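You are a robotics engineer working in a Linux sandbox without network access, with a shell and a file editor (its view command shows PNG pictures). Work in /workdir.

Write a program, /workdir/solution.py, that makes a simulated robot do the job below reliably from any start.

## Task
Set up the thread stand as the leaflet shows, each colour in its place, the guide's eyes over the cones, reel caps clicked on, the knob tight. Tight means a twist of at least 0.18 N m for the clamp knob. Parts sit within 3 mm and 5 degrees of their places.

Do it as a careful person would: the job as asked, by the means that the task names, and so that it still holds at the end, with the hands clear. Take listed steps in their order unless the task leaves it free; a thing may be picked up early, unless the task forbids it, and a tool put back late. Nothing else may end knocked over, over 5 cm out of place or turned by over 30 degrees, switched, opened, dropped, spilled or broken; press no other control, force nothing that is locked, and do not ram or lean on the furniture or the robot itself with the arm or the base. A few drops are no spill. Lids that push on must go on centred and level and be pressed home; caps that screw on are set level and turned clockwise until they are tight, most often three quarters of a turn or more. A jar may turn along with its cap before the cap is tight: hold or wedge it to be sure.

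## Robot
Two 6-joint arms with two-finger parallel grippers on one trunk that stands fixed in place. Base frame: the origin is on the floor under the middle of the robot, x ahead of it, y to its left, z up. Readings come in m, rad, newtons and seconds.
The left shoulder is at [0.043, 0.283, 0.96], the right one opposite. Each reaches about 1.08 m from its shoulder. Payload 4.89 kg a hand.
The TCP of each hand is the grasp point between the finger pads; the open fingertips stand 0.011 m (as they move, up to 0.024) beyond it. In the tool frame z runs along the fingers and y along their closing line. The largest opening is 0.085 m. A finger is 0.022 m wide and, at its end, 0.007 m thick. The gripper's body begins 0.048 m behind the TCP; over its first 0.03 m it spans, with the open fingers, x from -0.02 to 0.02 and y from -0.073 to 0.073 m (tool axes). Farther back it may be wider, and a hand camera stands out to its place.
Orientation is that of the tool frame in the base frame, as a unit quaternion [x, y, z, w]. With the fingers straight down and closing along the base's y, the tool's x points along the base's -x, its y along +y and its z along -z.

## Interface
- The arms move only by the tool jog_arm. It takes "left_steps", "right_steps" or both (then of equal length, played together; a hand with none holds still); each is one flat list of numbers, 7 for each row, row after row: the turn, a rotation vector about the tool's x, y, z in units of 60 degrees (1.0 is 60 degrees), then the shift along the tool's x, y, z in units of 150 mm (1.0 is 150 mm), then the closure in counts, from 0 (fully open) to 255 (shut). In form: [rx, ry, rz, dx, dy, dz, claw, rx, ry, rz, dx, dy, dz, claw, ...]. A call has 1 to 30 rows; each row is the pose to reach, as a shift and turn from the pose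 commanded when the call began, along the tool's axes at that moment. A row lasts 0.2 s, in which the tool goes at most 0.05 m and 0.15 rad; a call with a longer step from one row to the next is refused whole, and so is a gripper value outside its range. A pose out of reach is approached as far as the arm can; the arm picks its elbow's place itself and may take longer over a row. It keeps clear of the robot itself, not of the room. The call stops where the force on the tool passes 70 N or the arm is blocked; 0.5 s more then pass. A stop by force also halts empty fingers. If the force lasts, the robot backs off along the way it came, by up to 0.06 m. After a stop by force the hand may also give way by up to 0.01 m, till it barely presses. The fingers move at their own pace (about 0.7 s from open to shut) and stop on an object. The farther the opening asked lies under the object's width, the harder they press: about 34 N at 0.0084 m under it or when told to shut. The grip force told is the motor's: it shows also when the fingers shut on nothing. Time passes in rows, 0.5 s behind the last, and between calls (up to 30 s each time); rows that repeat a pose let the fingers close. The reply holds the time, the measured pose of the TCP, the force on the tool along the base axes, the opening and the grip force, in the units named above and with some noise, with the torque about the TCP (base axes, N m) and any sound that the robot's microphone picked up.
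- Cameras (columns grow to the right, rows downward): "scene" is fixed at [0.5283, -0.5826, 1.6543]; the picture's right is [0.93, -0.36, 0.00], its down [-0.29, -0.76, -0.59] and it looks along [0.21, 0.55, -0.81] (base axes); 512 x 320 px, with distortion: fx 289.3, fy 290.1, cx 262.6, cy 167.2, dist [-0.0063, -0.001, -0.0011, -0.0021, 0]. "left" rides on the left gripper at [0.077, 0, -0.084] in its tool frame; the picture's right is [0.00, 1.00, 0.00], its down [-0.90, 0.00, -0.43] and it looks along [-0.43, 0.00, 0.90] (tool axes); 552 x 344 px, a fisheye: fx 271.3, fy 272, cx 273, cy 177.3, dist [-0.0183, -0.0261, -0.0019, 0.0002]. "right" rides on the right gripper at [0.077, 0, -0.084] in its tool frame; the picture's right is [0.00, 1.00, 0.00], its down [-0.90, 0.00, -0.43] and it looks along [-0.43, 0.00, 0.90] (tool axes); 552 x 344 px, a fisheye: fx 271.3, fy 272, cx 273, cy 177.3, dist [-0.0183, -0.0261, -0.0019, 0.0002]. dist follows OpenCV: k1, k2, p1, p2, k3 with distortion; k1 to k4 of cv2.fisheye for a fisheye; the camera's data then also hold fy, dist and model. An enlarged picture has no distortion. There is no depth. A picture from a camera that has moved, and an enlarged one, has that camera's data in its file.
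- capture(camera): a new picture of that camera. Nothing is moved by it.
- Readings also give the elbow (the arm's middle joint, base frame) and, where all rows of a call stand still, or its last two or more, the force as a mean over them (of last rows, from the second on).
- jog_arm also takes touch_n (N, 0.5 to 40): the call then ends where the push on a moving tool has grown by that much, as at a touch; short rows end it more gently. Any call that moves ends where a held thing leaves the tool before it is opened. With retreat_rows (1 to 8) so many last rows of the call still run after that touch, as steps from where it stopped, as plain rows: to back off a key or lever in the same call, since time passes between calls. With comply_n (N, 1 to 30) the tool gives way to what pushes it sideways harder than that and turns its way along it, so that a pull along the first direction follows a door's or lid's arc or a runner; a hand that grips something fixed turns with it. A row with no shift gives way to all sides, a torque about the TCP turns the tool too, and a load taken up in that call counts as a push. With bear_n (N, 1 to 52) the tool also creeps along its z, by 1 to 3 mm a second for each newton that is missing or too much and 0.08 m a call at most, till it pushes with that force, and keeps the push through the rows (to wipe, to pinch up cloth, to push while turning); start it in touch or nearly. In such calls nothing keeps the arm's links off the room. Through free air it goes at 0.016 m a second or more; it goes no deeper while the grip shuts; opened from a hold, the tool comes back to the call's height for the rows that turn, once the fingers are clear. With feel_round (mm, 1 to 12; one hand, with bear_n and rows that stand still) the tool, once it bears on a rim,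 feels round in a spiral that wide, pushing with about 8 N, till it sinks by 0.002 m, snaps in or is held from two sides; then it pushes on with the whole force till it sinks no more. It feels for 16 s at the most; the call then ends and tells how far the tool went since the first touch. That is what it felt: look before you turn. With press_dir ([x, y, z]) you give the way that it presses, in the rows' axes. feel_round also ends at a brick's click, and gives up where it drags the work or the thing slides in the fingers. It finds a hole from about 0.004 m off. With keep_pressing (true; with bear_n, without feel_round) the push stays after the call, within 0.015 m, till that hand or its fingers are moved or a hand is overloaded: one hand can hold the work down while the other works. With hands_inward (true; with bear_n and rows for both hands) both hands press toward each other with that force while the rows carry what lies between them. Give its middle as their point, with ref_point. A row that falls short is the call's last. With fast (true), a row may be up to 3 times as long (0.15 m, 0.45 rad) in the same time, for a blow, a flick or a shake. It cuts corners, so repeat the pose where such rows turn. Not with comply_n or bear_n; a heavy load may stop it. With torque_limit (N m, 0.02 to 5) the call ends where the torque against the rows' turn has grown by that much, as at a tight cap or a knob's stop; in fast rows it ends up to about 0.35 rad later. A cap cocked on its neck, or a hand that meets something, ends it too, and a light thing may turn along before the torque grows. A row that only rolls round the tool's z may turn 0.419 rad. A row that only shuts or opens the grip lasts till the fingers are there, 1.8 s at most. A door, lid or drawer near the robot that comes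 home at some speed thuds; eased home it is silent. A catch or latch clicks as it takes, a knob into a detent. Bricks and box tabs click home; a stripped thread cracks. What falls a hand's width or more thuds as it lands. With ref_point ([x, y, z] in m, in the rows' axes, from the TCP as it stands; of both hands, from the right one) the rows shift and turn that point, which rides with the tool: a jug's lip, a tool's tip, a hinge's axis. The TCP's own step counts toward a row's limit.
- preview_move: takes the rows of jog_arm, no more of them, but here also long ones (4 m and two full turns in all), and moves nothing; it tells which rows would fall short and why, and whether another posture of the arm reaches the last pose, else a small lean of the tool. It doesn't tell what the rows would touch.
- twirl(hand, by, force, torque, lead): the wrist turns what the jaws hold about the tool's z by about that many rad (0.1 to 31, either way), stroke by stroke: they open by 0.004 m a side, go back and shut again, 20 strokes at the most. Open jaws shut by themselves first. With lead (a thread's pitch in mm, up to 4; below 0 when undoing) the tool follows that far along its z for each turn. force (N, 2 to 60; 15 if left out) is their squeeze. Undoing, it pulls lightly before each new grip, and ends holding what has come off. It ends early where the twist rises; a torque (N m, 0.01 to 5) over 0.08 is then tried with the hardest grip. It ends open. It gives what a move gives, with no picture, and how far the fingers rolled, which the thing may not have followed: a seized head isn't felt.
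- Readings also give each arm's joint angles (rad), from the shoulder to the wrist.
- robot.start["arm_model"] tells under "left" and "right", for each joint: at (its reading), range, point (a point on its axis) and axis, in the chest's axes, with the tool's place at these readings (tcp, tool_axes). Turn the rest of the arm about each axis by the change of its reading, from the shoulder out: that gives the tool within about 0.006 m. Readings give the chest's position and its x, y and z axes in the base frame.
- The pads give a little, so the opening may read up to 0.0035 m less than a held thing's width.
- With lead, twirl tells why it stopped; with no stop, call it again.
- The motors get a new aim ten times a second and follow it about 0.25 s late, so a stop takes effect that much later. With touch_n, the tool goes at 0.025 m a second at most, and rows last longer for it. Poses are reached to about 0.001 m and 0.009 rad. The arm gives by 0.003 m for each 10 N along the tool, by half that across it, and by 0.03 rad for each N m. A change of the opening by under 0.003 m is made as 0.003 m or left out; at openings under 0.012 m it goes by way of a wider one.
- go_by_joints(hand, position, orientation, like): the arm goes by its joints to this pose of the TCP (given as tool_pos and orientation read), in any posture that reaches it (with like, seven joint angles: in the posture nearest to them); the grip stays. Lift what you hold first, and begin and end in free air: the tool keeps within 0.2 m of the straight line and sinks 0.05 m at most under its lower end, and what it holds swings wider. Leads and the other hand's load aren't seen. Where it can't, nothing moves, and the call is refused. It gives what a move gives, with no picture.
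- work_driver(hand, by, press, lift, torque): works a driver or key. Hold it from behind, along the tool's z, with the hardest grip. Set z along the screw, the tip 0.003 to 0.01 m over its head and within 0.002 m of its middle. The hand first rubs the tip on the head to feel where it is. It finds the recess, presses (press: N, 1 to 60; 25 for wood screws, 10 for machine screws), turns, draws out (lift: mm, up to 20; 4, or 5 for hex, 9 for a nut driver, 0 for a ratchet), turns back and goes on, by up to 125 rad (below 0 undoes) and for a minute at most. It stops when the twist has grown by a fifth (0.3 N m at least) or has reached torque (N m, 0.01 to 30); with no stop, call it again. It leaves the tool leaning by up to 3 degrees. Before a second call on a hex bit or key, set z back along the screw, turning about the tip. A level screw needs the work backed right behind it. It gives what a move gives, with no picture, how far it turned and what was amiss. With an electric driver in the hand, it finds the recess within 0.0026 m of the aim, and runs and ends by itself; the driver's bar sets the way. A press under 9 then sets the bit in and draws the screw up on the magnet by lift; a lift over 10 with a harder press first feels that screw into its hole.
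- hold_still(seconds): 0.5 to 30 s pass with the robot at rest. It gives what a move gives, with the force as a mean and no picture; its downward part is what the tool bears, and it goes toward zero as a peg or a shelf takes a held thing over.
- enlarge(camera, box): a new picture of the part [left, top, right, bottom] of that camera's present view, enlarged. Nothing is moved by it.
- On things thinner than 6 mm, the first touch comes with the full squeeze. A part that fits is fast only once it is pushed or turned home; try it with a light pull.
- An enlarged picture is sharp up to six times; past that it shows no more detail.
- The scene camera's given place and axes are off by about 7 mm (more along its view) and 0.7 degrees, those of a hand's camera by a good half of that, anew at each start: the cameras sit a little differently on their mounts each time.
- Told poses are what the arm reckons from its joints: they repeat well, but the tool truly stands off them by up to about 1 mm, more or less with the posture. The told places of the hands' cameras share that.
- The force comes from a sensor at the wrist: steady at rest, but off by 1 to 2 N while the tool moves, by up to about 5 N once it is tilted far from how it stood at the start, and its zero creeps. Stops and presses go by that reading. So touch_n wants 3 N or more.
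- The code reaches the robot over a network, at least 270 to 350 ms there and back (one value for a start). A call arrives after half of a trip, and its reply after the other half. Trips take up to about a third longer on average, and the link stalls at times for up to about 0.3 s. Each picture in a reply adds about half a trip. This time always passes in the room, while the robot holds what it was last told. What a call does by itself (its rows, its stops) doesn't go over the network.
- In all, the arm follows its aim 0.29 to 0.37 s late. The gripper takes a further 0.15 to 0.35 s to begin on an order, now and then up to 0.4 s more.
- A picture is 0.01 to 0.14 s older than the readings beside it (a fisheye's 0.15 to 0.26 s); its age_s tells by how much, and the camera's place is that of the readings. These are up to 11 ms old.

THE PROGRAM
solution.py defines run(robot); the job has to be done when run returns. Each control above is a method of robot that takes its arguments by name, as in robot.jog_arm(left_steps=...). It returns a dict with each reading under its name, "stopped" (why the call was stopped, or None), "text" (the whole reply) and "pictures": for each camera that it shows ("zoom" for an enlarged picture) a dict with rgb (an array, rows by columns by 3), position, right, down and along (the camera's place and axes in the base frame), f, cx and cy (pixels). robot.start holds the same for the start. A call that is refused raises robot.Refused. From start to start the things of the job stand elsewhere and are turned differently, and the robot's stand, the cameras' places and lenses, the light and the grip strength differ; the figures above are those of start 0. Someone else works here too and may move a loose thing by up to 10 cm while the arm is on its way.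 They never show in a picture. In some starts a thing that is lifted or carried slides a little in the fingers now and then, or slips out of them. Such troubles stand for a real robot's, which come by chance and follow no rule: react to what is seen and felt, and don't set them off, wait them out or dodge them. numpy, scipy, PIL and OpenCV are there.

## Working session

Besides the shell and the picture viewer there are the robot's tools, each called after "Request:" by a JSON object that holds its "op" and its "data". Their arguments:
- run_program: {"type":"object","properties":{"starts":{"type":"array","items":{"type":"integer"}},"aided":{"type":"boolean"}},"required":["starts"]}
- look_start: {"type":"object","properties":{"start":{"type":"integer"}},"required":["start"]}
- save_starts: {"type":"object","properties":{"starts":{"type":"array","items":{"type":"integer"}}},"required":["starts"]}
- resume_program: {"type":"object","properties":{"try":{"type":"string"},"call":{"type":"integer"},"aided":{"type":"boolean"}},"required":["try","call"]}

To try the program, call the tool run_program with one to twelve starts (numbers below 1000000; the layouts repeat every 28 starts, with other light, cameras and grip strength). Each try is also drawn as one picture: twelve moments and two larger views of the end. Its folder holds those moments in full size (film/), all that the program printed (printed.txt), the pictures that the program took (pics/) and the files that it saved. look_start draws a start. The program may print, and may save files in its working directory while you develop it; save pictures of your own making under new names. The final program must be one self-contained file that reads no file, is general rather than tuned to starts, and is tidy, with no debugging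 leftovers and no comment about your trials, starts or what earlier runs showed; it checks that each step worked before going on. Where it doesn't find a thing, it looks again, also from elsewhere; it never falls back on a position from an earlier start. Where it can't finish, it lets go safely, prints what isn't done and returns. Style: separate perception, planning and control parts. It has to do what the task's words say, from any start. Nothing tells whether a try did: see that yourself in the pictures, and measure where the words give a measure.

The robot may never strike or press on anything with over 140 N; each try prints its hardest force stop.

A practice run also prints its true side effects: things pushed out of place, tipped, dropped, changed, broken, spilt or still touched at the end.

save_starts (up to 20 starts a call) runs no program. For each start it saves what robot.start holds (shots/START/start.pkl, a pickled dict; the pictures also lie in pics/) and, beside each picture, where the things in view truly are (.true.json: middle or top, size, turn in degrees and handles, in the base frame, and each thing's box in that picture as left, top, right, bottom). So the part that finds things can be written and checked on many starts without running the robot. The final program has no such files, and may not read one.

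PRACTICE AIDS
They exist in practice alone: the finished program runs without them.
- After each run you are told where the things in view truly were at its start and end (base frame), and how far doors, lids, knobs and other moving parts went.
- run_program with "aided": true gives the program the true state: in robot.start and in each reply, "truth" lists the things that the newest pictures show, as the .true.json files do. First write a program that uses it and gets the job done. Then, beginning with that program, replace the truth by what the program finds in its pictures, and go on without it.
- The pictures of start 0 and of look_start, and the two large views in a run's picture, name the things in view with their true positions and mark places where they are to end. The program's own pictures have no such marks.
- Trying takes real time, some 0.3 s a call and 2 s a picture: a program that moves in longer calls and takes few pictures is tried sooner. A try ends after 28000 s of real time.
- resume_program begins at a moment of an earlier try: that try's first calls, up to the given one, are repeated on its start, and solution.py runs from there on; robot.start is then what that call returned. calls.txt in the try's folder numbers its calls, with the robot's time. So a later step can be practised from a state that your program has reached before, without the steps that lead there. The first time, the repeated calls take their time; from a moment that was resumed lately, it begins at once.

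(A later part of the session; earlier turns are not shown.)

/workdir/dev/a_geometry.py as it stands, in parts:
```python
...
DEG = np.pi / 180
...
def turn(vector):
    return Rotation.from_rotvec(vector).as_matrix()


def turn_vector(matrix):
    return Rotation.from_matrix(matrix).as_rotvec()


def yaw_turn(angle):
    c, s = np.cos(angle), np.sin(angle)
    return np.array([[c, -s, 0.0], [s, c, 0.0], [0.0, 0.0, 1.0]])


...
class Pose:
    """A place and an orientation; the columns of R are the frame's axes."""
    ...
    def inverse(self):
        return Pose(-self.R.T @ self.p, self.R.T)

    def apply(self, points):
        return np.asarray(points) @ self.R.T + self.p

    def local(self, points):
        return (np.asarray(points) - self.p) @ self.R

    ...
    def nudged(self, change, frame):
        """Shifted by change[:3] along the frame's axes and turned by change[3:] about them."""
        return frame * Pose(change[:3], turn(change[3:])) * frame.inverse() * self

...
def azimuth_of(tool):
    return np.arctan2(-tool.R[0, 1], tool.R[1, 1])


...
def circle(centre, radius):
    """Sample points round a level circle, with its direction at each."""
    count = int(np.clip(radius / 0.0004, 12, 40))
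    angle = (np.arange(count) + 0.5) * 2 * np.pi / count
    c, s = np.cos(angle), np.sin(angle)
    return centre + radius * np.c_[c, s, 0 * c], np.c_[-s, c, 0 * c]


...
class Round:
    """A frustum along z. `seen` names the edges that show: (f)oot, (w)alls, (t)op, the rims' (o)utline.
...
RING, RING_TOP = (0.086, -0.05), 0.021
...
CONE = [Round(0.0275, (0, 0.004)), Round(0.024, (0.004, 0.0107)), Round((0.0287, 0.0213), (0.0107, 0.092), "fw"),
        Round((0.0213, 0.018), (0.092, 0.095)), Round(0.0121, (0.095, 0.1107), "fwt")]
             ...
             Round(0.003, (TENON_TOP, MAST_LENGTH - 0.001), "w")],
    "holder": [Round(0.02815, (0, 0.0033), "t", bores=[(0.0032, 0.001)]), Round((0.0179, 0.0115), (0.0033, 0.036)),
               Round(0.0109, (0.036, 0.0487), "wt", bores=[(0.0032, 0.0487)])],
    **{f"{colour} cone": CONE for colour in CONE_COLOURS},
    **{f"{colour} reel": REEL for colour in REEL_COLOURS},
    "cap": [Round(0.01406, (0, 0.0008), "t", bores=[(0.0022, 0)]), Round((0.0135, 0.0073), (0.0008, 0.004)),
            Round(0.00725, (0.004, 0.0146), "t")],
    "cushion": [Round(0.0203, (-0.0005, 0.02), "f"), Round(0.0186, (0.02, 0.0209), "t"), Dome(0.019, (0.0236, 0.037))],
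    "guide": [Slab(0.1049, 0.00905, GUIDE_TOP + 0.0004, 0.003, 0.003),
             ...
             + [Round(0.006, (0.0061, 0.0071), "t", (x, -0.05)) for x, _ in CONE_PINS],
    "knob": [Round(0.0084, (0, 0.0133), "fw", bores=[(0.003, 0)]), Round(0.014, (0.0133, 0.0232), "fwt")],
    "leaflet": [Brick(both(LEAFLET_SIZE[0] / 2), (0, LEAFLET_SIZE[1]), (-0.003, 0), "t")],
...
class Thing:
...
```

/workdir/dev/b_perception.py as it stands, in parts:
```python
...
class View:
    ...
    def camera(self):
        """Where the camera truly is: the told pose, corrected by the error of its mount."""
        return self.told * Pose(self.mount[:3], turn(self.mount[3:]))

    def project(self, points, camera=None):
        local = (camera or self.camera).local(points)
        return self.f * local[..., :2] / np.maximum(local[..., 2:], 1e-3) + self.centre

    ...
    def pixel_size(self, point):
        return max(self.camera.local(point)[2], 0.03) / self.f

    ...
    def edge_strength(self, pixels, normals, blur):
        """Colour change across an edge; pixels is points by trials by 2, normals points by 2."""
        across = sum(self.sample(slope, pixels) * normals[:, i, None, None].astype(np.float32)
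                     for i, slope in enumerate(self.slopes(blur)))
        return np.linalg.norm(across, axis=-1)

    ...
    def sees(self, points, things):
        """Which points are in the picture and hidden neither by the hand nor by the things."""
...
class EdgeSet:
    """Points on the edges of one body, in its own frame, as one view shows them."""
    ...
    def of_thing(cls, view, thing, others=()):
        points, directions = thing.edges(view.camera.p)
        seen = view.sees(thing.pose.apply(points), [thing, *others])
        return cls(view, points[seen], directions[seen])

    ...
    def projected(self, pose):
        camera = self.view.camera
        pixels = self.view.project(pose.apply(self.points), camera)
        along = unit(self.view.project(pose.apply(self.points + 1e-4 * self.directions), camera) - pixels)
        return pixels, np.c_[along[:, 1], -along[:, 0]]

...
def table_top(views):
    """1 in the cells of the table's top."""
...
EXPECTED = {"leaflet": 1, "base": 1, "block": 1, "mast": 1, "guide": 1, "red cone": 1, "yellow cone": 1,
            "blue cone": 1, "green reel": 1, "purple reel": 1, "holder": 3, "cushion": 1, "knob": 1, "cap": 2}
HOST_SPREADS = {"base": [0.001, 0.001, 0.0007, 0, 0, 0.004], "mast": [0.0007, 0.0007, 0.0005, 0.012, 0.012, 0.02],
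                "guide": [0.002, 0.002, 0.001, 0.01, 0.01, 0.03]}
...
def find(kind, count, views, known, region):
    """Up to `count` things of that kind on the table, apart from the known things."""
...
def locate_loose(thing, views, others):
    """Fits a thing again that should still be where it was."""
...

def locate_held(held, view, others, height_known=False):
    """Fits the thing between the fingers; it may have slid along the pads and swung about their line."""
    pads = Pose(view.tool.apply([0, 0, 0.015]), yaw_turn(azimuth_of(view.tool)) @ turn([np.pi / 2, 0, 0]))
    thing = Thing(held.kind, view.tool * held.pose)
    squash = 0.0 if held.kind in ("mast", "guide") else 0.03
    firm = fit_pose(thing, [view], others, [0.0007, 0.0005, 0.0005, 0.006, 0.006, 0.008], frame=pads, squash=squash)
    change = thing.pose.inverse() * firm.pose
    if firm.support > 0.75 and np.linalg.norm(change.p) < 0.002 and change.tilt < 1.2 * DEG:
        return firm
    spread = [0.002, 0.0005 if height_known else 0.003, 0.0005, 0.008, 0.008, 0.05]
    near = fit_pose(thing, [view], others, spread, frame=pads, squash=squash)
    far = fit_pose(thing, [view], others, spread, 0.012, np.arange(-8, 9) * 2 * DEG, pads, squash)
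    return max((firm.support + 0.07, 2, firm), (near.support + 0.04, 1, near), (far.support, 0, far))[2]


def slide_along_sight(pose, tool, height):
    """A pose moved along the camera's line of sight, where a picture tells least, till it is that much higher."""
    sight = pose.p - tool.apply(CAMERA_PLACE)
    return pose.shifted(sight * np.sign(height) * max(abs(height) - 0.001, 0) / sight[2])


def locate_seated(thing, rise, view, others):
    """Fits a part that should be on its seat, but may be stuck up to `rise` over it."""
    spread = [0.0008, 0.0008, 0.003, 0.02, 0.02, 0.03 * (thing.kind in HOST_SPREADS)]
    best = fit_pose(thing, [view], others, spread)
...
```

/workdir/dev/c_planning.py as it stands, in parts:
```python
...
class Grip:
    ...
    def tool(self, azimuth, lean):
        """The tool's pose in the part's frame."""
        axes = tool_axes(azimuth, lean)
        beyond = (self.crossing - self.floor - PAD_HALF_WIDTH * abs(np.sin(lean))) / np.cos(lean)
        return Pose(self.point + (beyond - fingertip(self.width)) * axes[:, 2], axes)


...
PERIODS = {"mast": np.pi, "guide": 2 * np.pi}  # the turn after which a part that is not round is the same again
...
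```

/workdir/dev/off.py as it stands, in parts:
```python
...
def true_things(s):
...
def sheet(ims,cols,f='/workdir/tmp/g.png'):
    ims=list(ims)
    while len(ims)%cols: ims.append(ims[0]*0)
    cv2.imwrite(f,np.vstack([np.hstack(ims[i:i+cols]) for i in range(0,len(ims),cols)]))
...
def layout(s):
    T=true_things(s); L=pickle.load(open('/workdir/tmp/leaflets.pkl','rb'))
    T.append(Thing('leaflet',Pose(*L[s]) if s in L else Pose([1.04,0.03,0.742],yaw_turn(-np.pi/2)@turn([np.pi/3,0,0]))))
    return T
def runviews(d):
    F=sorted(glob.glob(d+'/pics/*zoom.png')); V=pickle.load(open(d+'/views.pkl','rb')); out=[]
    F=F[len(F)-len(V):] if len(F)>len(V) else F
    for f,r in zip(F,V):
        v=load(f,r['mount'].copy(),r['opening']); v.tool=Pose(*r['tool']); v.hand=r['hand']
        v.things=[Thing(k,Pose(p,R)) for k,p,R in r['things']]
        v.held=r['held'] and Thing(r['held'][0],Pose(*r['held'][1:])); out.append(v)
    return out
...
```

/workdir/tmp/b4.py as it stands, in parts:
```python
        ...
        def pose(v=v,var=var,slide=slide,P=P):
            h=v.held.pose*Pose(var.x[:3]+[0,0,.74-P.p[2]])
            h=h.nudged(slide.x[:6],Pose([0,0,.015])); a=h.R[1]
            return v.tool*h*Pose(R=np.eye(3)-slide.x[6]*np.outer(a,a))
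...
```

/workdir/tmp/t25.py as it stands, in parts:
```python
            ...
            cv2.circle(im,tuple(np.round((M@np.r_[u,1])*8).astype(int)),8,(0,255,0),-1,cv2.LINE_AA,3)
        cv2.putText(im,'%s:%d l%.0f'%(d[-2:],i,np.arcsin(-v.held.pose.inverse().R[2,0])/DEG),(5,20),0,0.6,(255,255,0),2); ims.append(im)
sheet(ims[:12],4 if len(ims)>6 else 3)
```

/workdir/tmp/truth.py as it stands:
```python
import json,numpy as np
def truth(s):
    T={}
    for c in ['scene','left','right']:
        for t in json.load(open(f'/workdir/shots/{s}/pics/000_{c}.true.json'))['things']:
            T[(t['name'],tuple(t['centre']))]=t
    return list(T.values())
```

View /workdir/tmp/g.png

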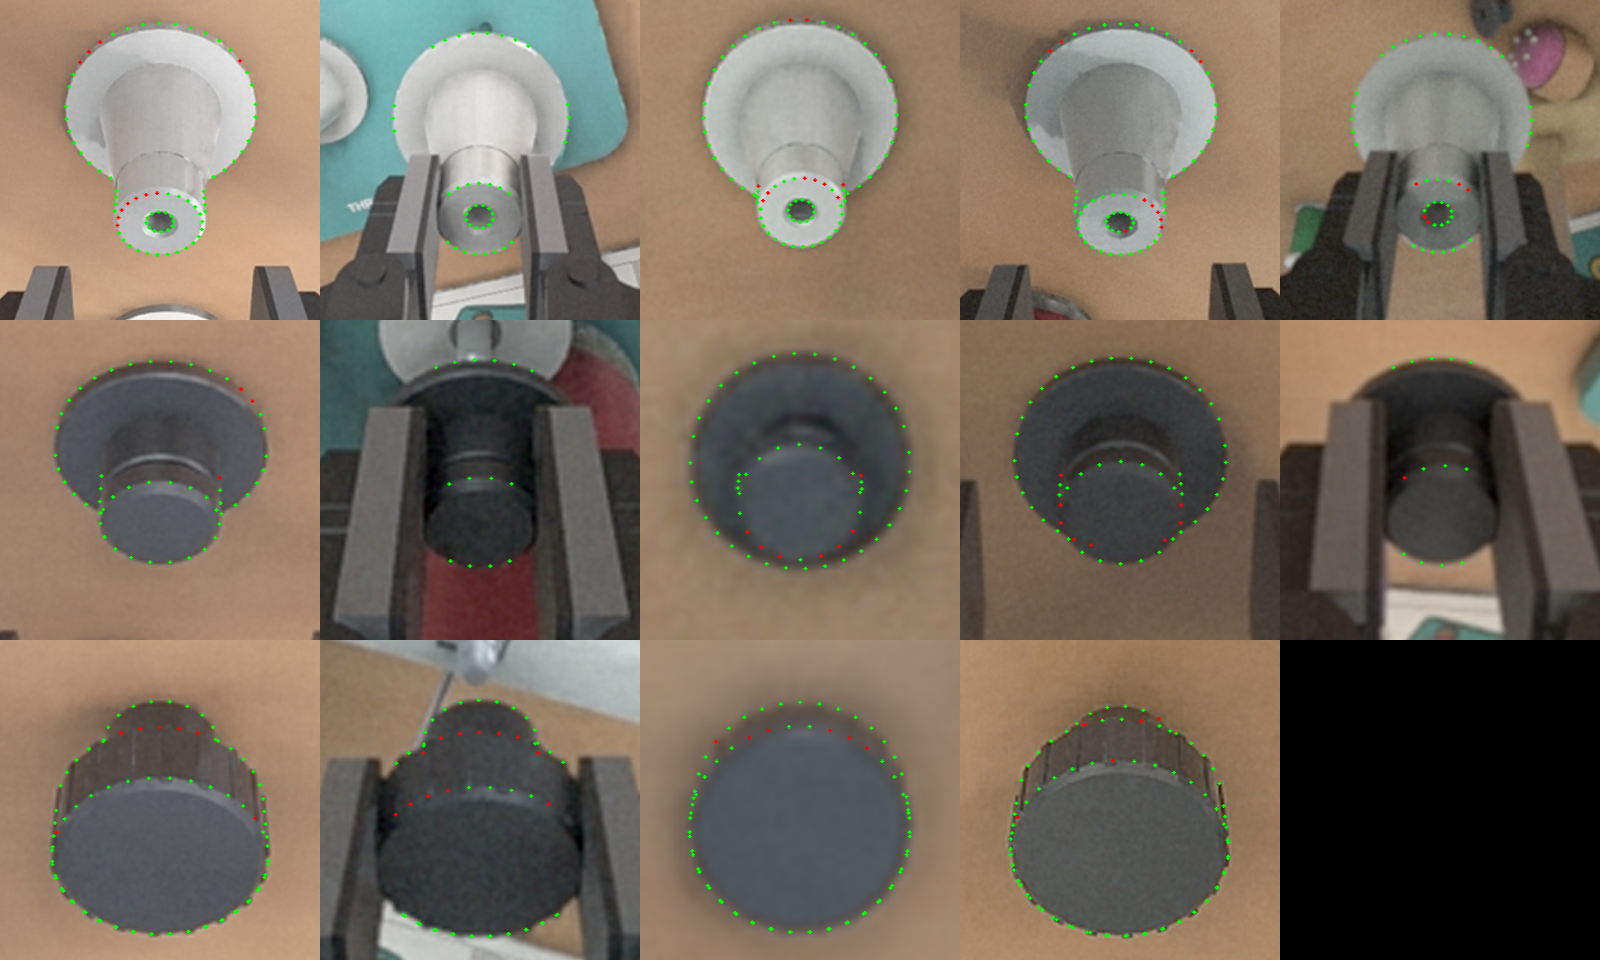

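```bash
cd /workdir; awk '/^== cushion/{c++} c>=1' runs/015_start37/log.txt | grep -E "^(==|held|enter|refit|cushion|staged|track)" | head -24 | cut -c1-140; python tmp/crop.py 015_37:69:cushion 015_37:70 015_37:71
```

```text
== cushion right cost 4.5 Grip(width=0.04, floor=0.01, crossing=0.021, azimuths=None, offset=0.0, cost=0.0) 0.0 None
refit cushion sup 0.91 n 74 shift [-0.1  0.8 -1. ] turn [0. 0. 0.]
refit cushion sup 0.80 n 70 shift [ 0.2 -0.1  0.2] turn [0. 0. 0.]
held cushion sup 0.98 n 44 shift [-0.6 -0.7  0.7] turn [-0.1  0.3 -0. ] in tool [ 0.9 -0.3 -0.7]
enter 0 [0. 0. 0.] height 0.8
staged cushion r0 tries 0 h 0.8>0.8
== cushion left cost 2.5 Grip(width=0.04, floor=0.01, crossing=0.021, azimuths=None, offset=0.0, cost=0.0) 0 base
refit cushion sup 0.88 n 73 shift [ 1.7 -0.3 -0.9] turn [0. 0. 0.]
refit cushion sup 0.89 n 69 shift [-0.5  0.1  1.3] turn [0. 0. 0.]
held cushion sup 0.96 n 45 shift [3.9 2.8 2. ] turn [ 0.3 -0.3  0. ] in tool [ 4.6 -0.4 -2.4]
track base sup 0.00 n 0 shift [0. 0. 0.] turn [0. 0. 0.]
enter 0 [0. 0. 0.] height 9.2
held cushion sup 0.96 n 46 shift [0.3 0.3 0.6] turn [0.1 0.  0. ] in tool [ 0.3 -0.1 -0.6]
track base sup 0.96 n 13 shift [1.9 1.9 0.2] turn [0.  0.  0.1]
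enter 1 [0. 0. 0.] height 7.6
enter 2 [1.6 0.  0. ] height 6.9
enter 3 [0.8 1.4 0. ] height 6.9
enter 4 [-0.8  1.4  0. ] height 8.0
enter 5 [-1.6  0.   0. ] height 9.4
enter 6 [-0.8 -1.4  0. ] height 9.0
enter 7 [ 0.8 -1.4  0. ] height 9.0
enter 8 [3.2 0.  0. ] height 7.6
enter 9 [2.8 1.6 0. ] height 1.9
track base sup 0.89 n 19 shift [1.5 1.5 0. ] turn [0. 0. 0.]
015_37:69:cushion cushion 0.88 [ 0.3 -0.2 -1. ]
015_37:70 cushion 0.96 [ 3.3 -0.4 -1.2]
015_37:71 cushion 0.98 [-0.4 -0.2 -0.1]
```

View /workdir/tmp/g.png

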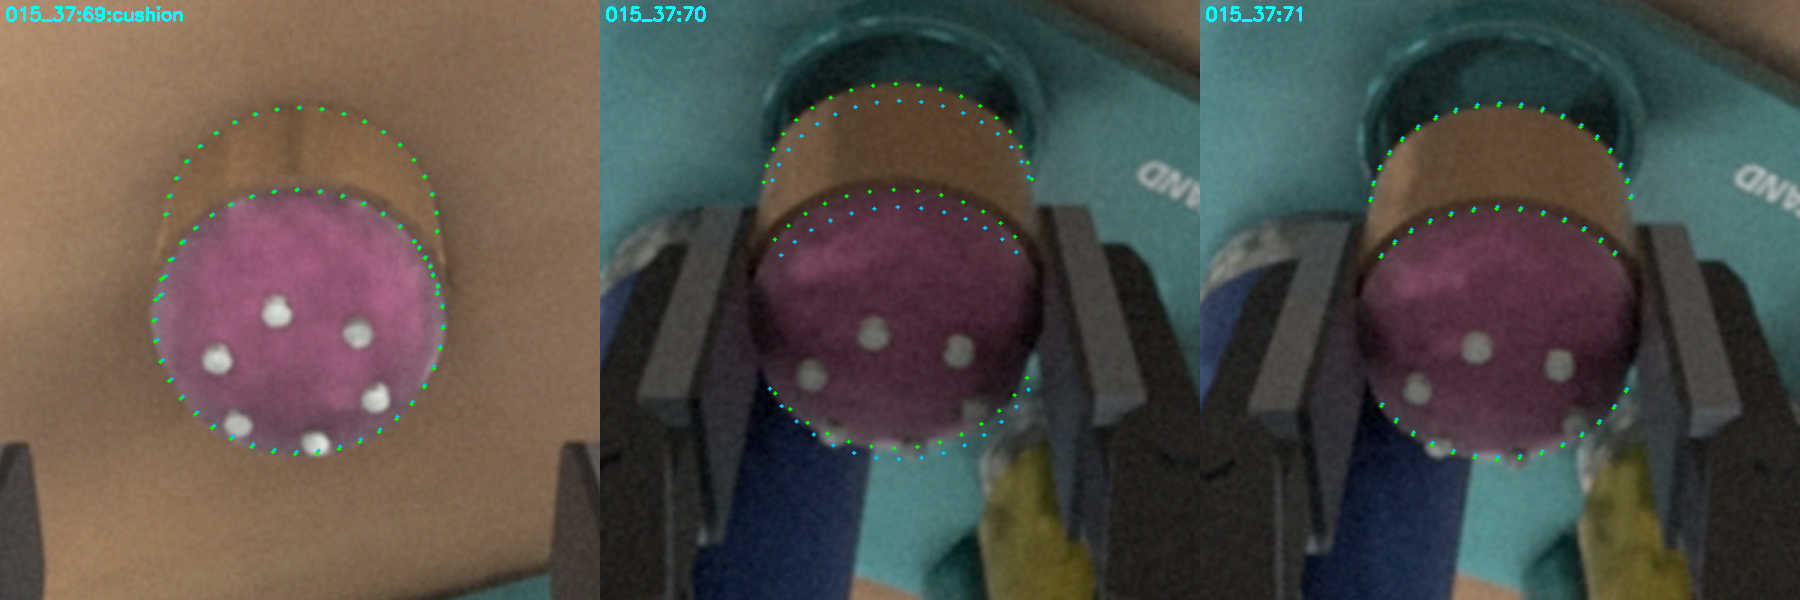

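```bash
cd /workdir; python - <<'E'
import re
f='dev/a_geometry.py'; s=open(f).read()
old=s[s.index('    "holder": [Round(0.02815'):s.index('    **{f"{colour} cone": CONE')]
s=s.replace(old,'''    "holder": [Round(0.0279, (0, 0.0038), "o", bores=[(0.0032, 0.001)]), Round((0.0179, 0.0115), (0.0038, 0.036)),
               Round(0.011, (0.036, 0.0485), "w"), Round(0.0101, (0.0485, 0.0497), "t", bores=[(0.0033, 0.0485)])],
''')
old=s[s.index('    "cap": [Round(0.01406'):s.index('    "cushion": [Round(0.0203')]
s=s.replace(old,'''    "cap": [Round(0.0138, (0.0002, 0.0028), "o", bores=[(0.0022, 0.0002)]), Round((0.0125, 0.0073), (0.0028, 0.0042)),
            Round(0.0073, (0.0042, 0.0149), "t")],
''')
s=s.replace('Round(0.0084, (0, 0.0133), "fw", bores=[(0.003, 0)]), Round(0.014, (0.0133, 0.0232), "fwt")','Round(0.0084, (0, 0.0135), "fw", bores=[(0.003, 0)]), Round(0.014, (0.0135, 0.0236), "fwt")')
open(f,'w').write(s)
E
cat > tmp/t26.py <<'E'
# held fits with simulated slides
exec(open('/workdir/dev/off.py').read())
if len(sys.argv)>1: exec(open(sys.argv[1]).read())
from collections import defaultdict
R=defaultdict(lambda:defaultdict(list))
CASES={'none':(0,0,0),'d3':(0,3,0),'d7':(0,7,0),'x+3':(3,0,0),'x-3':(-3,1,0),'s+6':(0,2,6),'s-6':(0,2,-6)}
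for d in sorted(glob.glob('/workdir/runs/01[57]_start*')):
    V=runviews(d)
    for i,view in enumerate(V):
        if not view.held or (i and V[i-1].held) or (d.endswith('37') and i==70): continue
        pads = Pose(view.tool.apply([0, 0, 0.015]), yaw_turn(azimuth_of(view.tool)) @ turn([np.pi / 2, 0, 0]))
        true=view.tool*view.held.pose
        for name,(x,dn,sw) in CASES.items():
            prior=true.nudged([-x/1e3,dn/1e3,0,0,0,-sw*DEG],pads)
            f=locate_held(Thing(view.held.kind,view.tool.inverse()*prior),view,view.things)
            P=f.pose if f.support>.45 else prior
            e=1e3*pads.R.T@(P.p-true.p); R[view.held.kind.split()[-1]][name].append((abs(e[0]),abs(e[1]),abs(turn_vector(pads.R.T@P.R@true.R.T@pads.R)[2])/DEG))
for k in R:
    print('%-8s'%k,' | '.join('%s %.1f/%.1f z%.1f a%.1f'%(n,np.median(np.array(v)[:,0]),np.array(v)[:,0].max(),np.array(v)[:,1].max(),np.array(v)[:,2].max()) for n,v in R[k].items()))
E
time python tmp/t26.py
```

```text
mast     none 0.3/1.7 z0.7 a0.4 | d3 0.4/1.3 z2.8 a0.4 | d7 1.5/6.1 z7.0 a3.2 | x+3 5.1/6.6 z1.6 a2.6 | x-3 0.4/1.8 z0.9 a0.8 | s+6 0.8/6.2 z2.5 a3.0 | s-6 0.1/15.1 z2.9 a5.5
holder   none 0.5/1.3 z0.6 a0.6 | d3 1.0/2.1 z2.8 a0.5 | d7 0.6/1.7 z2.7 a1.1 | x+3 0.7/1.8 z1.0 a0.5 | x-3 0.5/1.2 z2.5 a0.8 | s+6 0.6/1.6 z1.4 a0.9 | s-6 0.6/1.8 z1.7 a0.7
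cone     none 0.4/0.7 z0.7 a0.3 | d3 0.4/1.2 z2.8 a0.7 | d7 0.5/2.0 z7.3 a0.8 | x+3 0.3/0.7 z1.1 a0.5 | x-3 0.5/0.9 z1.3 a0.6 | s+6 11.5/12.8 z2.7 a6.3 | s-6 0.4/0.8 z1.1 a0.5
reel     none 0.4/1.3 z0.4 a0.4 | d3 1.0/1.6 z1.9 a0.5 | d7 0.5/1.6 z0.6 a0.5 | x+3 0.7/1.7 z0.8 a0.4 | x-3 0.5/1.6 z0.6 a0.5 | s+6 1.7/5.4 z2.4 a6.5 | s-6 0.5/1.7 z0.6 a0.5
cap      none 0.2/6.0 z6.1 a3.9 | d3 1.5/4.9 z3.1 a6.3 | d7 0.7/5.6 z15.5 a14.0 | x+3 0.8/3.9 z3.5 a0.9 | x-3 0.8/4.7 z2.0 a4.2 | s+6 2.2/4.3 z1.9 a6.3 | s-6 0.4/4.7 z2.2 a6.1
cushion  none 0.3/0.7 z1.0 a0.1 | d3 1.4/1.9 z2.4 a0.3 | d7 0.8/1.5 z2.0 a0.4 | x+3 1.0/1.4 z2.3 a5.2 | x-3 0.4/1.3 z1.4 a0.1 | s+6 1.0/1.7 z2.2 a0.4 | s-6 0.7/1.3 z2.2 a5.6
guide    none 0.3/0.9 z0.6 a0.2 | d3 0.3/0.9 z1.0 a0.3 | d7 0.1/0.8 z7.0 a0.3 | x+3 2.1/2.7 z1.6 a0.6 | x-3 0.2/2.6 z0.7 a0.3 | s+6 0.2/0.6 z6.8 a6.1 | s-6 0.2/0.8 z6.4 a5.3
knob     none 0.1/0.5 z0.4 a0.2 | d3 1.8/1.9 z1.8 a2.8 | d7 0.6/2.1 z2.5 a19.1 | x+3 1.2/1.6 z0.7 a0.2 | x-3 0.4/1.1 z0.7 a0.1 | s+6 0.4/1.9 z0.9 a2.9 | s-6 0.4/1.8 z2.4 a21.0
real	1m34.340s
user	1m33.460s
sys	0m0.921s
```

```bash
cd /workdir; cat > tmp/t27.py <<'E'
exec(open('/workdir/dev/off.py').read())
CASES={'none':(0,0,0),'d3':(0,3,0),'d7':(0,7,0),'x+3':(3,0,0),'x-3':(-3,1,0),'s+6':(0,2,6),'s-6':(0,2,-6)}
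_fp=fit_pose; L=[]
def fit_pose(*a,**k):
    L.append(_fp(*a,**k)); return L[-1]
for d in sorted(glob.glob('/workdir/runs/017_start*')):
    V=runviews(d)
    for i,view in enumerate(V):
        if not view.held or (i and V[i-1].held): continue
        pads = Pose(view.tool.apply([0, 0, 0.015]), yaw_turn(azimuth_of(view.tool)) @ turn([np.pi / 2, 0, 0]))
        true=view.tool*view.held.pose
        for name,(x,dn,sw) in CASES.items():
            prior=true.nudged([-x/1e3,dn/1e3,0,0,0,-sw*DEG],pads); L.clear()
            f=locate_held(Thing(view.held.kind,view.tool.inverse()*prior),view,view.things)
            E=lambda P:(*(1e3*pads.R.T@(P.p-true.p))[:2],turn_vector(pads.R.T@P.R@true.R.T@pads.R)[2]/DEG)
            e=E(f.pose)
            if abs(e[0])>2.5 or abs(e[2])>4: print(d[-2:],i,view.held.kind,name,' | '.join('%.2f n%d %.1f %.1f %.1f'%(g.support,g.count,*E(g.pose)) for g in L))
E
python tmp/t27.py
```

```text
33 7 mast d7 0.73 n76 -2.9 7.3 -0.9 | 0.73 n76 -3.0 7.4 -0.9 | 0.92 n85 -5.7 0.7 -1.8
33 7 mast x+3 0.81 n77 -5.3 0.5 -0.9 | 0.91 n77 -5.1 -0.7 -1.8 | 0.93 n84 -5.7 0.9 -1.7
33 30 red cone s+6 0.77 n88 -10.4 2.1 -5.5
33 48 cap s+6 0.87 n14 -2.2 1.7 -6.1
33 52 cap s+6 0.80 n12 -1.7 1.9 -6.1
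33 56 cushion s-6 0.98 n42 0.6 0.9 5.6
33 64 knob s-6 0.38 n43 1.0 1.5 6.0 | 0.49 n43 -1.8 1.6 2.1 | 0.74 n37 -0.0 1.5 21.0
39 22 red cone s+6 0.79 n94 -11.6 2.7 -5.7
39 25 yellow cone s+6 0.85 n79 -11.8 2.3 -6.1
39 28 blue cone s+6 0.78 n87 -11.5 2.0 -5.7
39 40 cap s+6 0.88 n14 -1.9 1.7 -6.1
39 40 cap s-6 0.81 n12 0.3 1.6 5.8
39 44 cap s+6 0.89 n14 -2.0 1.9 -6.1
39 44 cap s-6 0.82 n12 0.6 1.6 5.8
57 7 mast x+3 0.86 n79 -6.1 0.1 -1.2 | 0.95 n79 -5.7 -1.6 -2.4 | 0.89 n82 0.3 -0.1 0.2
57 26 yellow cone s+6 0.86 n83 -12.2 2.3 -6.1
57 33 green reel s+6 0.78 n76 -4.0 2.2 -5.3
57 40 purple reel s+6 0.81 n77 -4.2 2.1 -5.8
57 45 cap none 0.47 n17 -0.0 0.2 -0.0 | 0.76 n17 -3.0 2.0 -3.9 | 0.76 n17 -4.6 2.6 -6.2
57 45 cap d3 0.50 n14 -1.0 2.2 0.1 | 0.71 n14 -3.4 3.1 -1.3 | 0.72 n18 -4.2 2.4 -6.1
57 45 cap d7 0.50 n12 0.9 7.9 0.0 | 0.50 n12 0.4 8.5 0.5 | 1.00 n13 2.2 15.5 -14.0
57 45 cap x+3 0.62 n20 -1.4 1.0 0.0 | 0.85 n20 -3.9 3.5 -0.9 | 0.76 n17 -4.3 2.4 -6.1
57 45 cap x-3 0.64 n14 2.6 0.5 0.0 | 0.85 n14 4.7 -0.9 2.3 | 0.76 n17 -4.5 2.6 -6.2
57 45 cap s+6 0.75 n16 -2.9 1.5 -6.0 | 0.75 n16 -4.0 2.2 -6.0 | 0.72 n18 -4.1 2.3 -6.0
57 45 cap s-6 0.87 n16 2.0 2.2 6.1
57 49 cap d3 0.30 n14 -0.2 2.8 0.0 | 0.58 n14 1.1 -0.0 -6.8 | 1.00 n21 -4.9 2.0 -3.9
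57 49 cap d7 0.01 n12 -0.1 6.9 0.0 | 0.25 n12 -0.3 5.3 -0.0 | 1.00 n21 -5.1 2.1 -4.0
57 49 cap x-3 0.75 n16 1.0 -0.5 -0.1 | 0.75 n16 0.8 -0.5 0.9 | 1.00 n20 -4.6 1.8 -3.9
57 49 cap s+6 0.88 n16 -3.2 1.0 -5.7
57 49 cap s-6 0.52 n16 0.3 1.0 6.0 | 0.75 n16 1.4 -0.5 2.5 | 1.00 n20 -4.7 1.9 -3.9
57 57 guide d7 0.37 n58 -0.2 7.5 -0.2 | 0.44 n58 -0.7 10.8 -5.5 | 0.46 n59 -7.5 13.1 -7.6
57 57 guide s+6 0.46 n63 0.5 6.8 -6.1 | 0.49 n63 -1.0 10.9 -6.3 | 0.52 n59 -6.9 13.4 -5.5
57 61 knob s-6 0.32 n42 1.6 1.9 5.8 | 0.57 n42 -4.4 5.0 -0.9 | 0.74 n36 -0.4 2.4 18.8
```

```bash
cd /workdir; python - <<'E'
f='dev/b_perception.py'; s=open(f).read()
old=s[s.index('def locate_held('):s.index('def slide_along_sight')]
new='''def locate_held(held, view, others, height_known=False):
    """Fits the thing between the fingers. It may have sunk or, less likely, slid aside or swung on the pads."""
    pads = Pose(view.tool.apply([0, 0, 0.015]), yaw_turn(azimuth_of(view.tool)) @ turn([np.pi / 2, 0, 0]))
    expected, squash = view.tool * held.pose, 0.03 * (held.kind not in PERIODS)

    def fitted(sink, swing, spread, reach=0.0, yaws=(0.0,)):
        thing = Thing(held.kind, expected.nudged([0, -sink, 0, 0, 0, swing], pads))
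        return fit_pose(thing, [view], others, [*spread[:2], 0.0005, 0.006, 0.006, spread[2]], reach, yaws, pads, squash)

    def merit(fit):
        slide = pads.inverse() * fit.pose * expected.inverse() * pads
        aside, upward, _ = slide.p
        return (fit.support - abs(aside) / 0.05 - abs(slide.yaw) / (140 * DEG)
                - abs(upward) / (0.03 if height_known or upward > 0 else 0.15))

    fits = [fitted(0.0, 0.0, (0.0007, 0.0005, 0.008))]
    if merit(fits[0]) < 0.88:
        fits += [fitted(sink, 0.0, (0.0004, 0.0015, 0.004)) for sink in np.arange(1, 5) * 0.0025]
        fits += [fitted(0.0, swing * DEG, (0.0015, 0.003, 0.03), 0.009, np.array([-2, 0, 2]) * DEG)
                 for swing in (-12, -6, 0, 6, 12) if fits[0].count >= 28]
    return max(fits, key=merit)


'''
s=s.replace(old,new); open(f,'w').write(s)
E
time python tmp/t26.py
```

```text
mast     none 0.5/2.2 z1.4 a0.2 | d3 0.5/1.5 z2.6 a0.4 | d7 0.2/1.5 z2.6 a0.4 | x+3 0.5/6.6 z2.3 a1.9 | x-3 0.5/5.1 z3.9 a3.1 | s+6 0.8/16.3 z2.5 a6.0 | s-6 0.8/5.2 z2.6 a2.0
holder   none 0.5/1.3 z0.6 a0.6 | d3 0.7/2.1 z2.7 a0.5 | d7 0.4/1.3 z2.0 a1.4 | x+3 0.7/1.8 z1.0 a0.5 | x-3 0.5/1.1 z4.7 a1.8 | s+6 0.7/1.3 z2.2 a1.0 | s-6 0.7/2.0 z2.1 a1.0
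cone     none 0.4/0.7 z0.7 a0.3 | d3 0.2/0.9 z2.4 a0.7 | d7 0.3/0.6 z1.2 a0.2 | x+3 0.4/0.8 z1.0 a0.5 | x-3 0.6/2.0 z3.7 a1.8 | s+6 0.4/0.9 z1.3 a0.4 | s-6 0.4/0.9 z1.2 a0.5
reel     none 0.4/1.3 z0.4 a0.4 | d3 0.9/1.6 z1.9 a0.5 | d7 0.3/0.9 z0.6 a0.3 | x+3 0.7/1.7 z0.8 a0.4 | x-3 1.3/1.7 z2.5 a0.5 | s+6 0.5/4.4 z2.4 a6.5 | s-6 0.5/1.6 z0.6 a0.5
cap      none 0.1/0.5 z0.3 a0.1 | d3 1.3/1.9 z3.0 a0.1 | d7 0.1/0.2 z1.7 a0.0 | x+3 1.0/2.7 z1.6 a0.2 | x-3 2.7/3.2 z4.9 a0.1 | s+6 1.8/3.2 z1.9 a6.1 | s-6 1.3/2.1 z2.2 a6.1
cushion  none 0.3/0.7 z1.0 a0.1 | d3 0.5/1.6 z2.4 a0.3 | d7 0.3/0.4 z1.5 a0.1 | x+3 1.0/1.4 z2.0 a0.1 | x-3 0.5/2.9 z4.8 a0.1 | s+6 1.0/1.9 z2.0 a6.0 | s-6 1.2/1.9 z2.1 a6.0
guide    none 0.3/0.9 z0.6 a0.2 | d3 0.3/0.8 z1.0 a0.1 | d7 0.2/0.8 z0.6 a0.2 | x+3 0.2/2.8 z0.4 a0.3 | x-3 0.5/3.2 z1.8 a0.3 | s+6 0.2/0.9 z0.7 a0.3 | s-6 0.1/0.9 z0.7 a0.4
knob     none 0.1/0.5 z0.7 a0.2 | d3 0.1/0.2 z0.7 a0.1 | d7 0.1/0.2 z0.8 a0.1 | x+3 1.2/1.6 z0.7 a0.2 | x-3 2.6/2.9 z3.2 a0.1 | s+6 0.3/1.3 z0.6 a2.7 | s-6 0.6/1.0 z1.0 a1.6
real	1m44.500s
user	1m43.678s
sys	0m0.792s
```

```bash
cd /workdir; cat > tmp/t28.py <<'E'
exec(open('/workdir/dev/off.py').read())
ims=[]
for d in sorted(glob.glob('/workdir/runs/01[57]_start*')):
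    V=runviews(d)
    for i,v in enumerate(V):
        if not v.held or v.held.kind!='mast' or (i and V[i-1].held): continue
        prior=Thing('mast',v.tool*v.held.pose); f=locate_held(v.held,v,v.things)
        print(d[-2:],i,'%.2f'%f.support,(1e3*v.tool.R.T@(f.pose.p-prior.pose.p)).round(1))
        c=v.project(prior.pose.apply([0,0,.13])); S=1.6
        M=np.array([[S,0,-S*c[0]+130],[0,S,-S*c[1]+480]])
        im=cv2.warpAffine((v.rgb[:,:,::-1]**0.8*255).astype(np.uint8),M,(260,900),flags=cv2.INTER_CUBIC)
        e=EdgeSet.of_thing(v,prior,v.things)
        for u in e.projected(prior.pose)[0]:
            cv2.circle(im,tuple(np.round((M@np.r_[u,1])*8).astype(int)),8,(0,255,0),-1,cv2.LINE_AA,3)
        cv2.putText(im,'%s:%d l%.0f'%(d[-2:],i,np.arcsin(-v.held.pose.inverse().R[2,0])/DEG),(5,20),0,0.6,(255,255,0),2); ims.append(im)
sheet(ims[:6],6)
E
python tmp/t28.py
```

```text
29 7 0.90 [-0.6  0.4 -0.4]
32 7 0.95 [-1.9 -0.3  1.3]
37 7 0.97 [-0.  -0.7 -0.1]
37 14 0.91 [-0.9 -0.2  1.3]
33 7 0.92 [ 0.3  0.3 -1.5]
39 7 0.96 [-0.3 -0.3 -0. ]
57 7 0.91 [-0.3 -0.   0.2]
```

View /workdir/tmp/g.png

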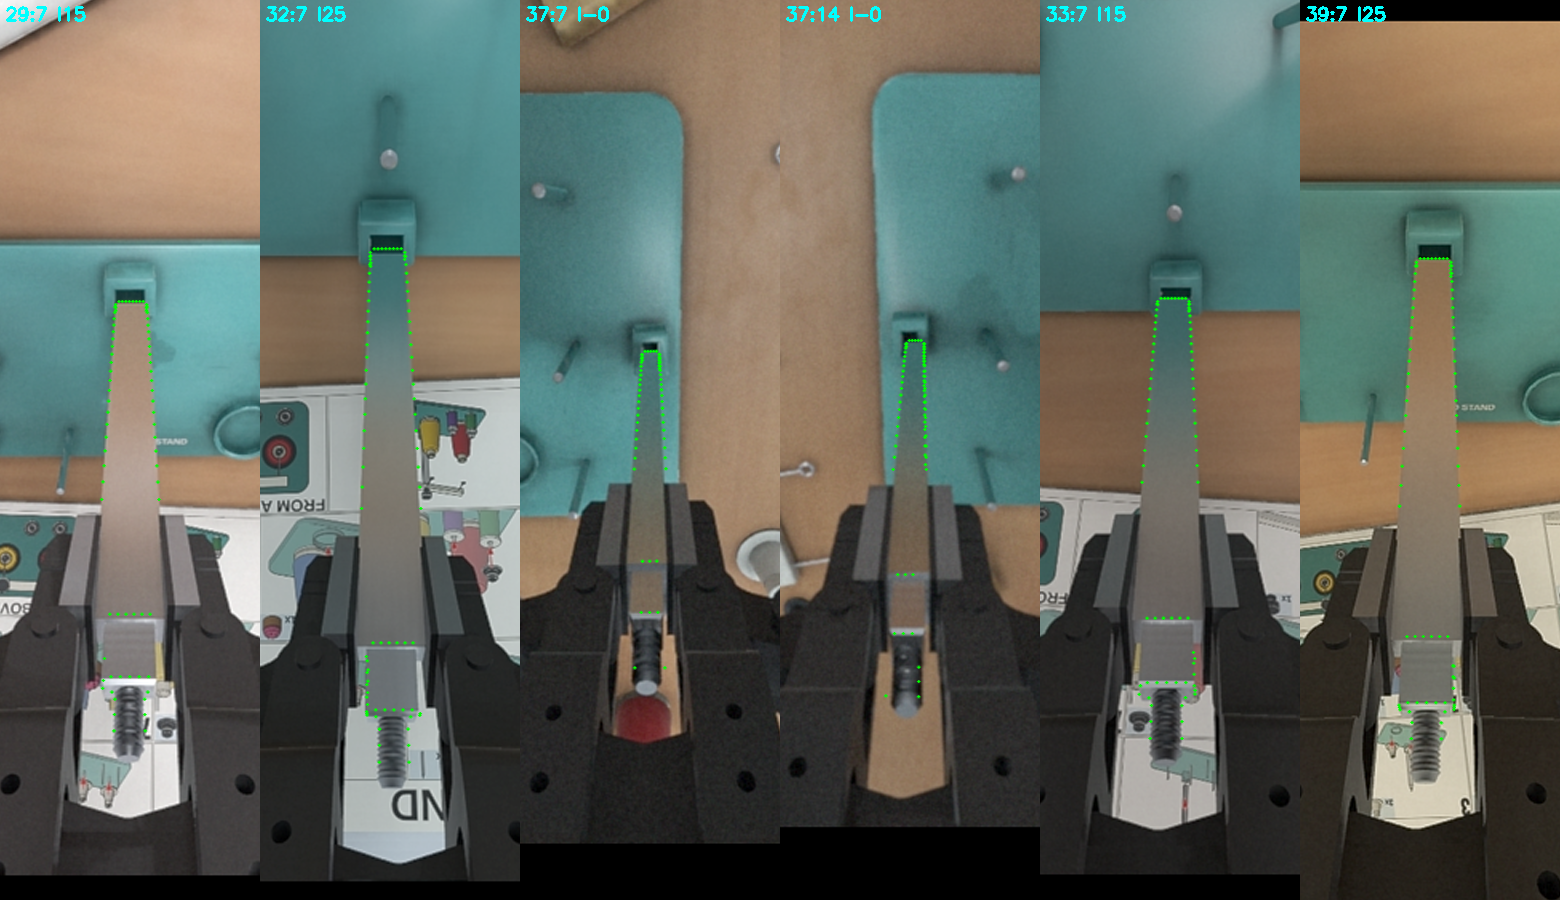

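```bash
cd /workdir; python - <<'E'
f='dev/b_perception.py'; s=open(f).read()
old=s[s.index('    fits = [fitted(0.0, 0.0, (0.0007'):s.index('def slide_along_sight')]
new='''    firm = fitted(0.0, 0.0, (0.0007, 0.0005, 0.008))
    if merit(firm) > 0.9:
        return firm
    fits = [fitted(sink, 0.0, (0.0004, 0.0015, 0.004)) for sink in np.arange(1, 5) * 0.0025]
    fits += [fitted(0.0, swing * DEG, (0.0015, 0.003, 0.03), 0.009, np.array([-2, 0, 2]) * DEG)
             for swing in (-12, -6, 0, 6, 12) if firm.count >= 28]
    moved = max(fits, key=merit)
    return moved if merit(moved) > merit(firm) + 0.04 else firm


'''
s=s.replace(old,new); open(f,'w').write(s)
E
(time python tmp/t26.py) 2>&1 | head -8 &
cat > tmp/t29.py <<'E'
# survey again offline with the current shapes
exec(open('/workdir/dev/off.py').read())
for d in sorted(glob.glob('/workdir/runs/01[57]_start*')):
    s=int(d.split('start')[1]); V=runviews(d); vs=V[:4]
    for v in vs: v.mount[:]=[u for u in V[7:] if u.hand==v.hand][0].mount
    top=table_top(vs); T=[t for t in V[7].things if t.kind=='base']; out=[]
    TT=layout(s%28) if 0 else true_things(s)
    for kind in('holder','cap','knob','cushion','green reel','purple reel'):
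        for t in find(kind,EXPECTED[kind],vs,T,top):
            T.append(t); f=locate_loose(t,vs,T)
            out.append('%s %.2f/%.1f'%(kind[:3],f.support,1e3*min(np.linalg.norm(t.pose.p[:2]-x.pose.p[:2]) for x in TT if x.kind==kind)))
    print(s,len(out),' '.join(out))
E
python tmp/t29.py; wait
```

```text
29 9 hol 0.97/0.2 hol 1.00/0.5 hol 0.99/0.7 cap 0.95/0.8 cap 0.75/0.7 kno 0.94/0.6 cus 0.84/0.6 gre 0.99/0.3 pur 0.91/0.6
32 9 hol 0.99/0.5 hol 1.00/0.4 hol 0.98/0.1 cap 0.91/0.5 cap 0.91/1.1 kno 0.79/0.8 cus 0.85/0.2 gre 1.00/0.5 pur 0.86/0.5
37 9 hol 0.98/1.4 hol 0.98/1.5 hol 0.98/1.7 cap 0.92/0.9 cap 0.96/1.2 kno 0.86/1.3 cus 0.84/1.7 gre 1.00/0.4 pur 0.86/1.0
33 9 hol 0.98/0.9 hol 0.97/1.1 hol 0.98/1.0 cap 0.94/1.0 cap 0.96/1.0 kno 0.92/0.7 cus 0.86/0.1 gre 0.96/1.2 pur 0.91/1.6
39 9 hol 0.98/0.8 hol 0.93/0.5 hol 0.95/1.0 cap 0.94/0.1 cap 0.95/0.2 kno 0.89/0.4 cus 0.93/0.8 gre 1.00/0.3 pur 0.87/0.5
57 9 hol 0.96/0.7 hol 0.97/0.9 hol 0.96/1.3 cap 0.91/1.1 cap 0.77/1.1 kno 0.90/0.9 cus 0.83/0.7 gre 0.97/0.8 pur 0.87/0.6
mast     none 0.3/2.2 z0.5 a0.2 | d3 0.4/1.5 z2.8 a0.4 | d7 0.2/1.5 z7.0 a0.4 | x+3 5.3/6.6 z1.4 a1.4 | x-3 0.4/1.8 z0.9 a0.8 | s+6 0.8/16.3 z2.5 a6.0 | s-6 0.8/5.2 z2.6 a2.0
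holder   none 0.5/1.3 z0.6 a0.6 | d3 0.7/2.1 z2.8 a0.5 | d7 0.4/1.3 z6.9 a1.4 | x+3 0.7/1.8 z1.0 a0.5 | x-3 0.5/1.1 z4.7 a1.8 | s+6 0.7/1.3 z2.2 a1.0 | s-6 0.7/2.0 z2.1 a1.0
cone     none 0.4/0.7 z0.7 a0.3 | d3 0.2/0.9 z2.1 a0.6 | d7 0.3/0.6 z1.2 a0.2 | x+3 0.3/0.7 z1.1 a0.6 | x-3 0.5/1.8 z3.7 a0.6 | s+6 0.4/0.9 z1.3 a0.4 | s-6 0.4/0.9 z1.2 a0.5
reel     none 0.4/1.3 z0.4 a0.4 | d3 0.9/1.6 z1.9 a0.5 | d7 0.3/0.9 z0.6 a0.3 | x+3 0.7/1.7 z0.8 a0.4 | x-3 1.3/1.7 z2.5 a0.5 | s+6 0.5/1.6 z0.6 a0.5 | s-6 0.5/1.6 z0.6 a0.5
cap      none 0.2/0.5 z0.3 a0.1 | d3 1.3/1.9 z3.0 a0.1 | d7 0.1/0.2 z1.7 a0.0 | x+3 1.0/2.7 z1.6 a0.2 | x-3 2.7/3.2 z4.9 a0.1 | s+6 1.9/3.2 z1.9 a6.1 | s-6 0.9/2.1 z2.2 a6.1
cushion  none 0.3/0.7 z1.0 a0.1 | d3 0.5/1.6 z2.4 a0.3 | d7 0.3/0.4 z1.5 a0.1 | x+3 1.0/1.4 z2.0 a0.1 | x-3 0.5/2.9 z4.8 a0.1 | s+6 1.0/2.3 z2.0 a5.9 | s-6 1.2/1.9 z2.1 a6.0
guide    none 0.3/0.9 z0.6 a0.2 | d3 0.3/0.8 z1.0 a0.1 | d7 0.2/0.8 z0.6 a0.2 | x+3 0.6/2.7 z0.3 a0.3 | x-3 0.5/3.2 z1.8 a0.3 | s+6 0.2/0.9 z0.7 a0.3 | s-6 0.1/0.9 z0.7 a0.4
knob     none 0.1/0.5 z0.4 a0.2 | d3 0.1/1.9 z1.8 a0.1 | d7 0.1/0.2 z0.8 a0.1 | x+3 1.2/1.6 z0.7 a0.2 | x-3 0.4/2.5 z2.2 a0.1 | s+6 0.6/2.9 z1.3 a5.8 | s-6 0.6/1.0 z1.0 a1.6
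```

```bash
cd /workdir; cat > tmp/t30.py <<'E'
exec(open('/workdir/dev/off.py').read())
ims=[]; P=[]; rr=np.arange(.017,.029,.0004)
for d in sorted(glob.glob('/workdir/runs/01[57]_start*')):
    V=runviews(d); n=0
    for i,v in enumerate(V):
        B=[t for t in v.things if t.kind=='base']
        if i<6 or not B: continue
        b=B[0]; c=b.pose.apply([*RING,RING_TOP]); dist=np.linalg.norm(c-v.camera.p)
        if dist>.26 or any(t.kind=='cushion' and np.linalg.norm(t.pose.p-c)<.03 for t in v.things): continue
        oth=v.things+([Thing(v.held.kind,v.tool*v.held.pose)] if v.held else [])
        f=fit_pose(b,[v],oth,HOST_SPREADS['base'],0.005); bp=f.pose if f.count>40 else b.pose
        p,dd=circle(np.array([*RING,RING_TOP]),.0255); seen=v.sees(bp.apply(p),oth)
        if seen.sum()<15: continue
        near=((bp.local(v.camera.p)-p)[:,:2]*(p[:,:2]-RING)).sum(1)>0
        row=[]
        for sel in (seen&near,seen&~near):
            prof=[]
            for r in rr:
                p,dd=circle(np.array([*RING,RING_TOP]),.0255); p[:,:2]=RING+(p[:,:2]-RING)*r/.0255
                if sel.sum()<3: prof.append(np.nan); continue
                u,nn=EdgeSet(v,p[sel],dd[sel]).projected(bp); prof.append(v.edge_strength(u[:,None],nn,1.0).mean())
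            row.append(prof)
        P.append(row)
        if n<2 and dist<.21:
            n+=1; h=.036/v.pixel_size(c); S=260/(2*h); u=v.project(c); M=np.array([[S,0,-S*(u[0]-h)],[0,S,-S*(u[1]-h)]])
            im=cv2.warpAffine((v.rgb[:,:,::-1]**0.8*255).astype(np.uint8),M,(260,260),flags=cv2.INTER_CUBIC)
            for r in(.021,.025):
                for q in v.project(bp.apply(circle(np.array([*RING,RING_TOP]),r)[0][::2])): cv2.circle(im,tuple(np.round((M@np.r_[q,1])*8).astype(int)),8,(0,0,255),-1,cv2.LINE_AA,3)
            ims.append(im)
P=np.array(P); print(len(P)); print((rr*1e3).round(1)); print(np.nanmean(P,0).round(1)); sheet(ims,6)
E
python tmp/t30.py
```

```text
40
[17.  17.4 17.8 18.2 18.6 19.  19.4 19.8 20.2 20.6 21.  21.4 21.8 22.2 22.6 23.  23.4 23.8 24.2 24.6 25.  25.4 25.8 26.2 26.6 27.  27.4 27.8 28.2 28.6]
[[1.5 1.6 1.6 1.7 1.6 1.6 1.6 1.8 2.2 2.7 3.3 3.6 3.7 3.5 3.  2.5 2.4 3.  3.7 4.  3.8 3.2 2.6 2.1 1.8 1.7 1.6 1.7 1.8 1.9]
 [2.2 2.5 2.9 3.5 4.2 4.7 4.9 4.8 4.4 3.9 3.4 3.1 2.8 2.7 2.7 3.1 3.4 3.5 3.5 3.3 3.1 2.8 2.4 2.2 2.  1.9 1.8 1.8 1.7 1.7]]
```

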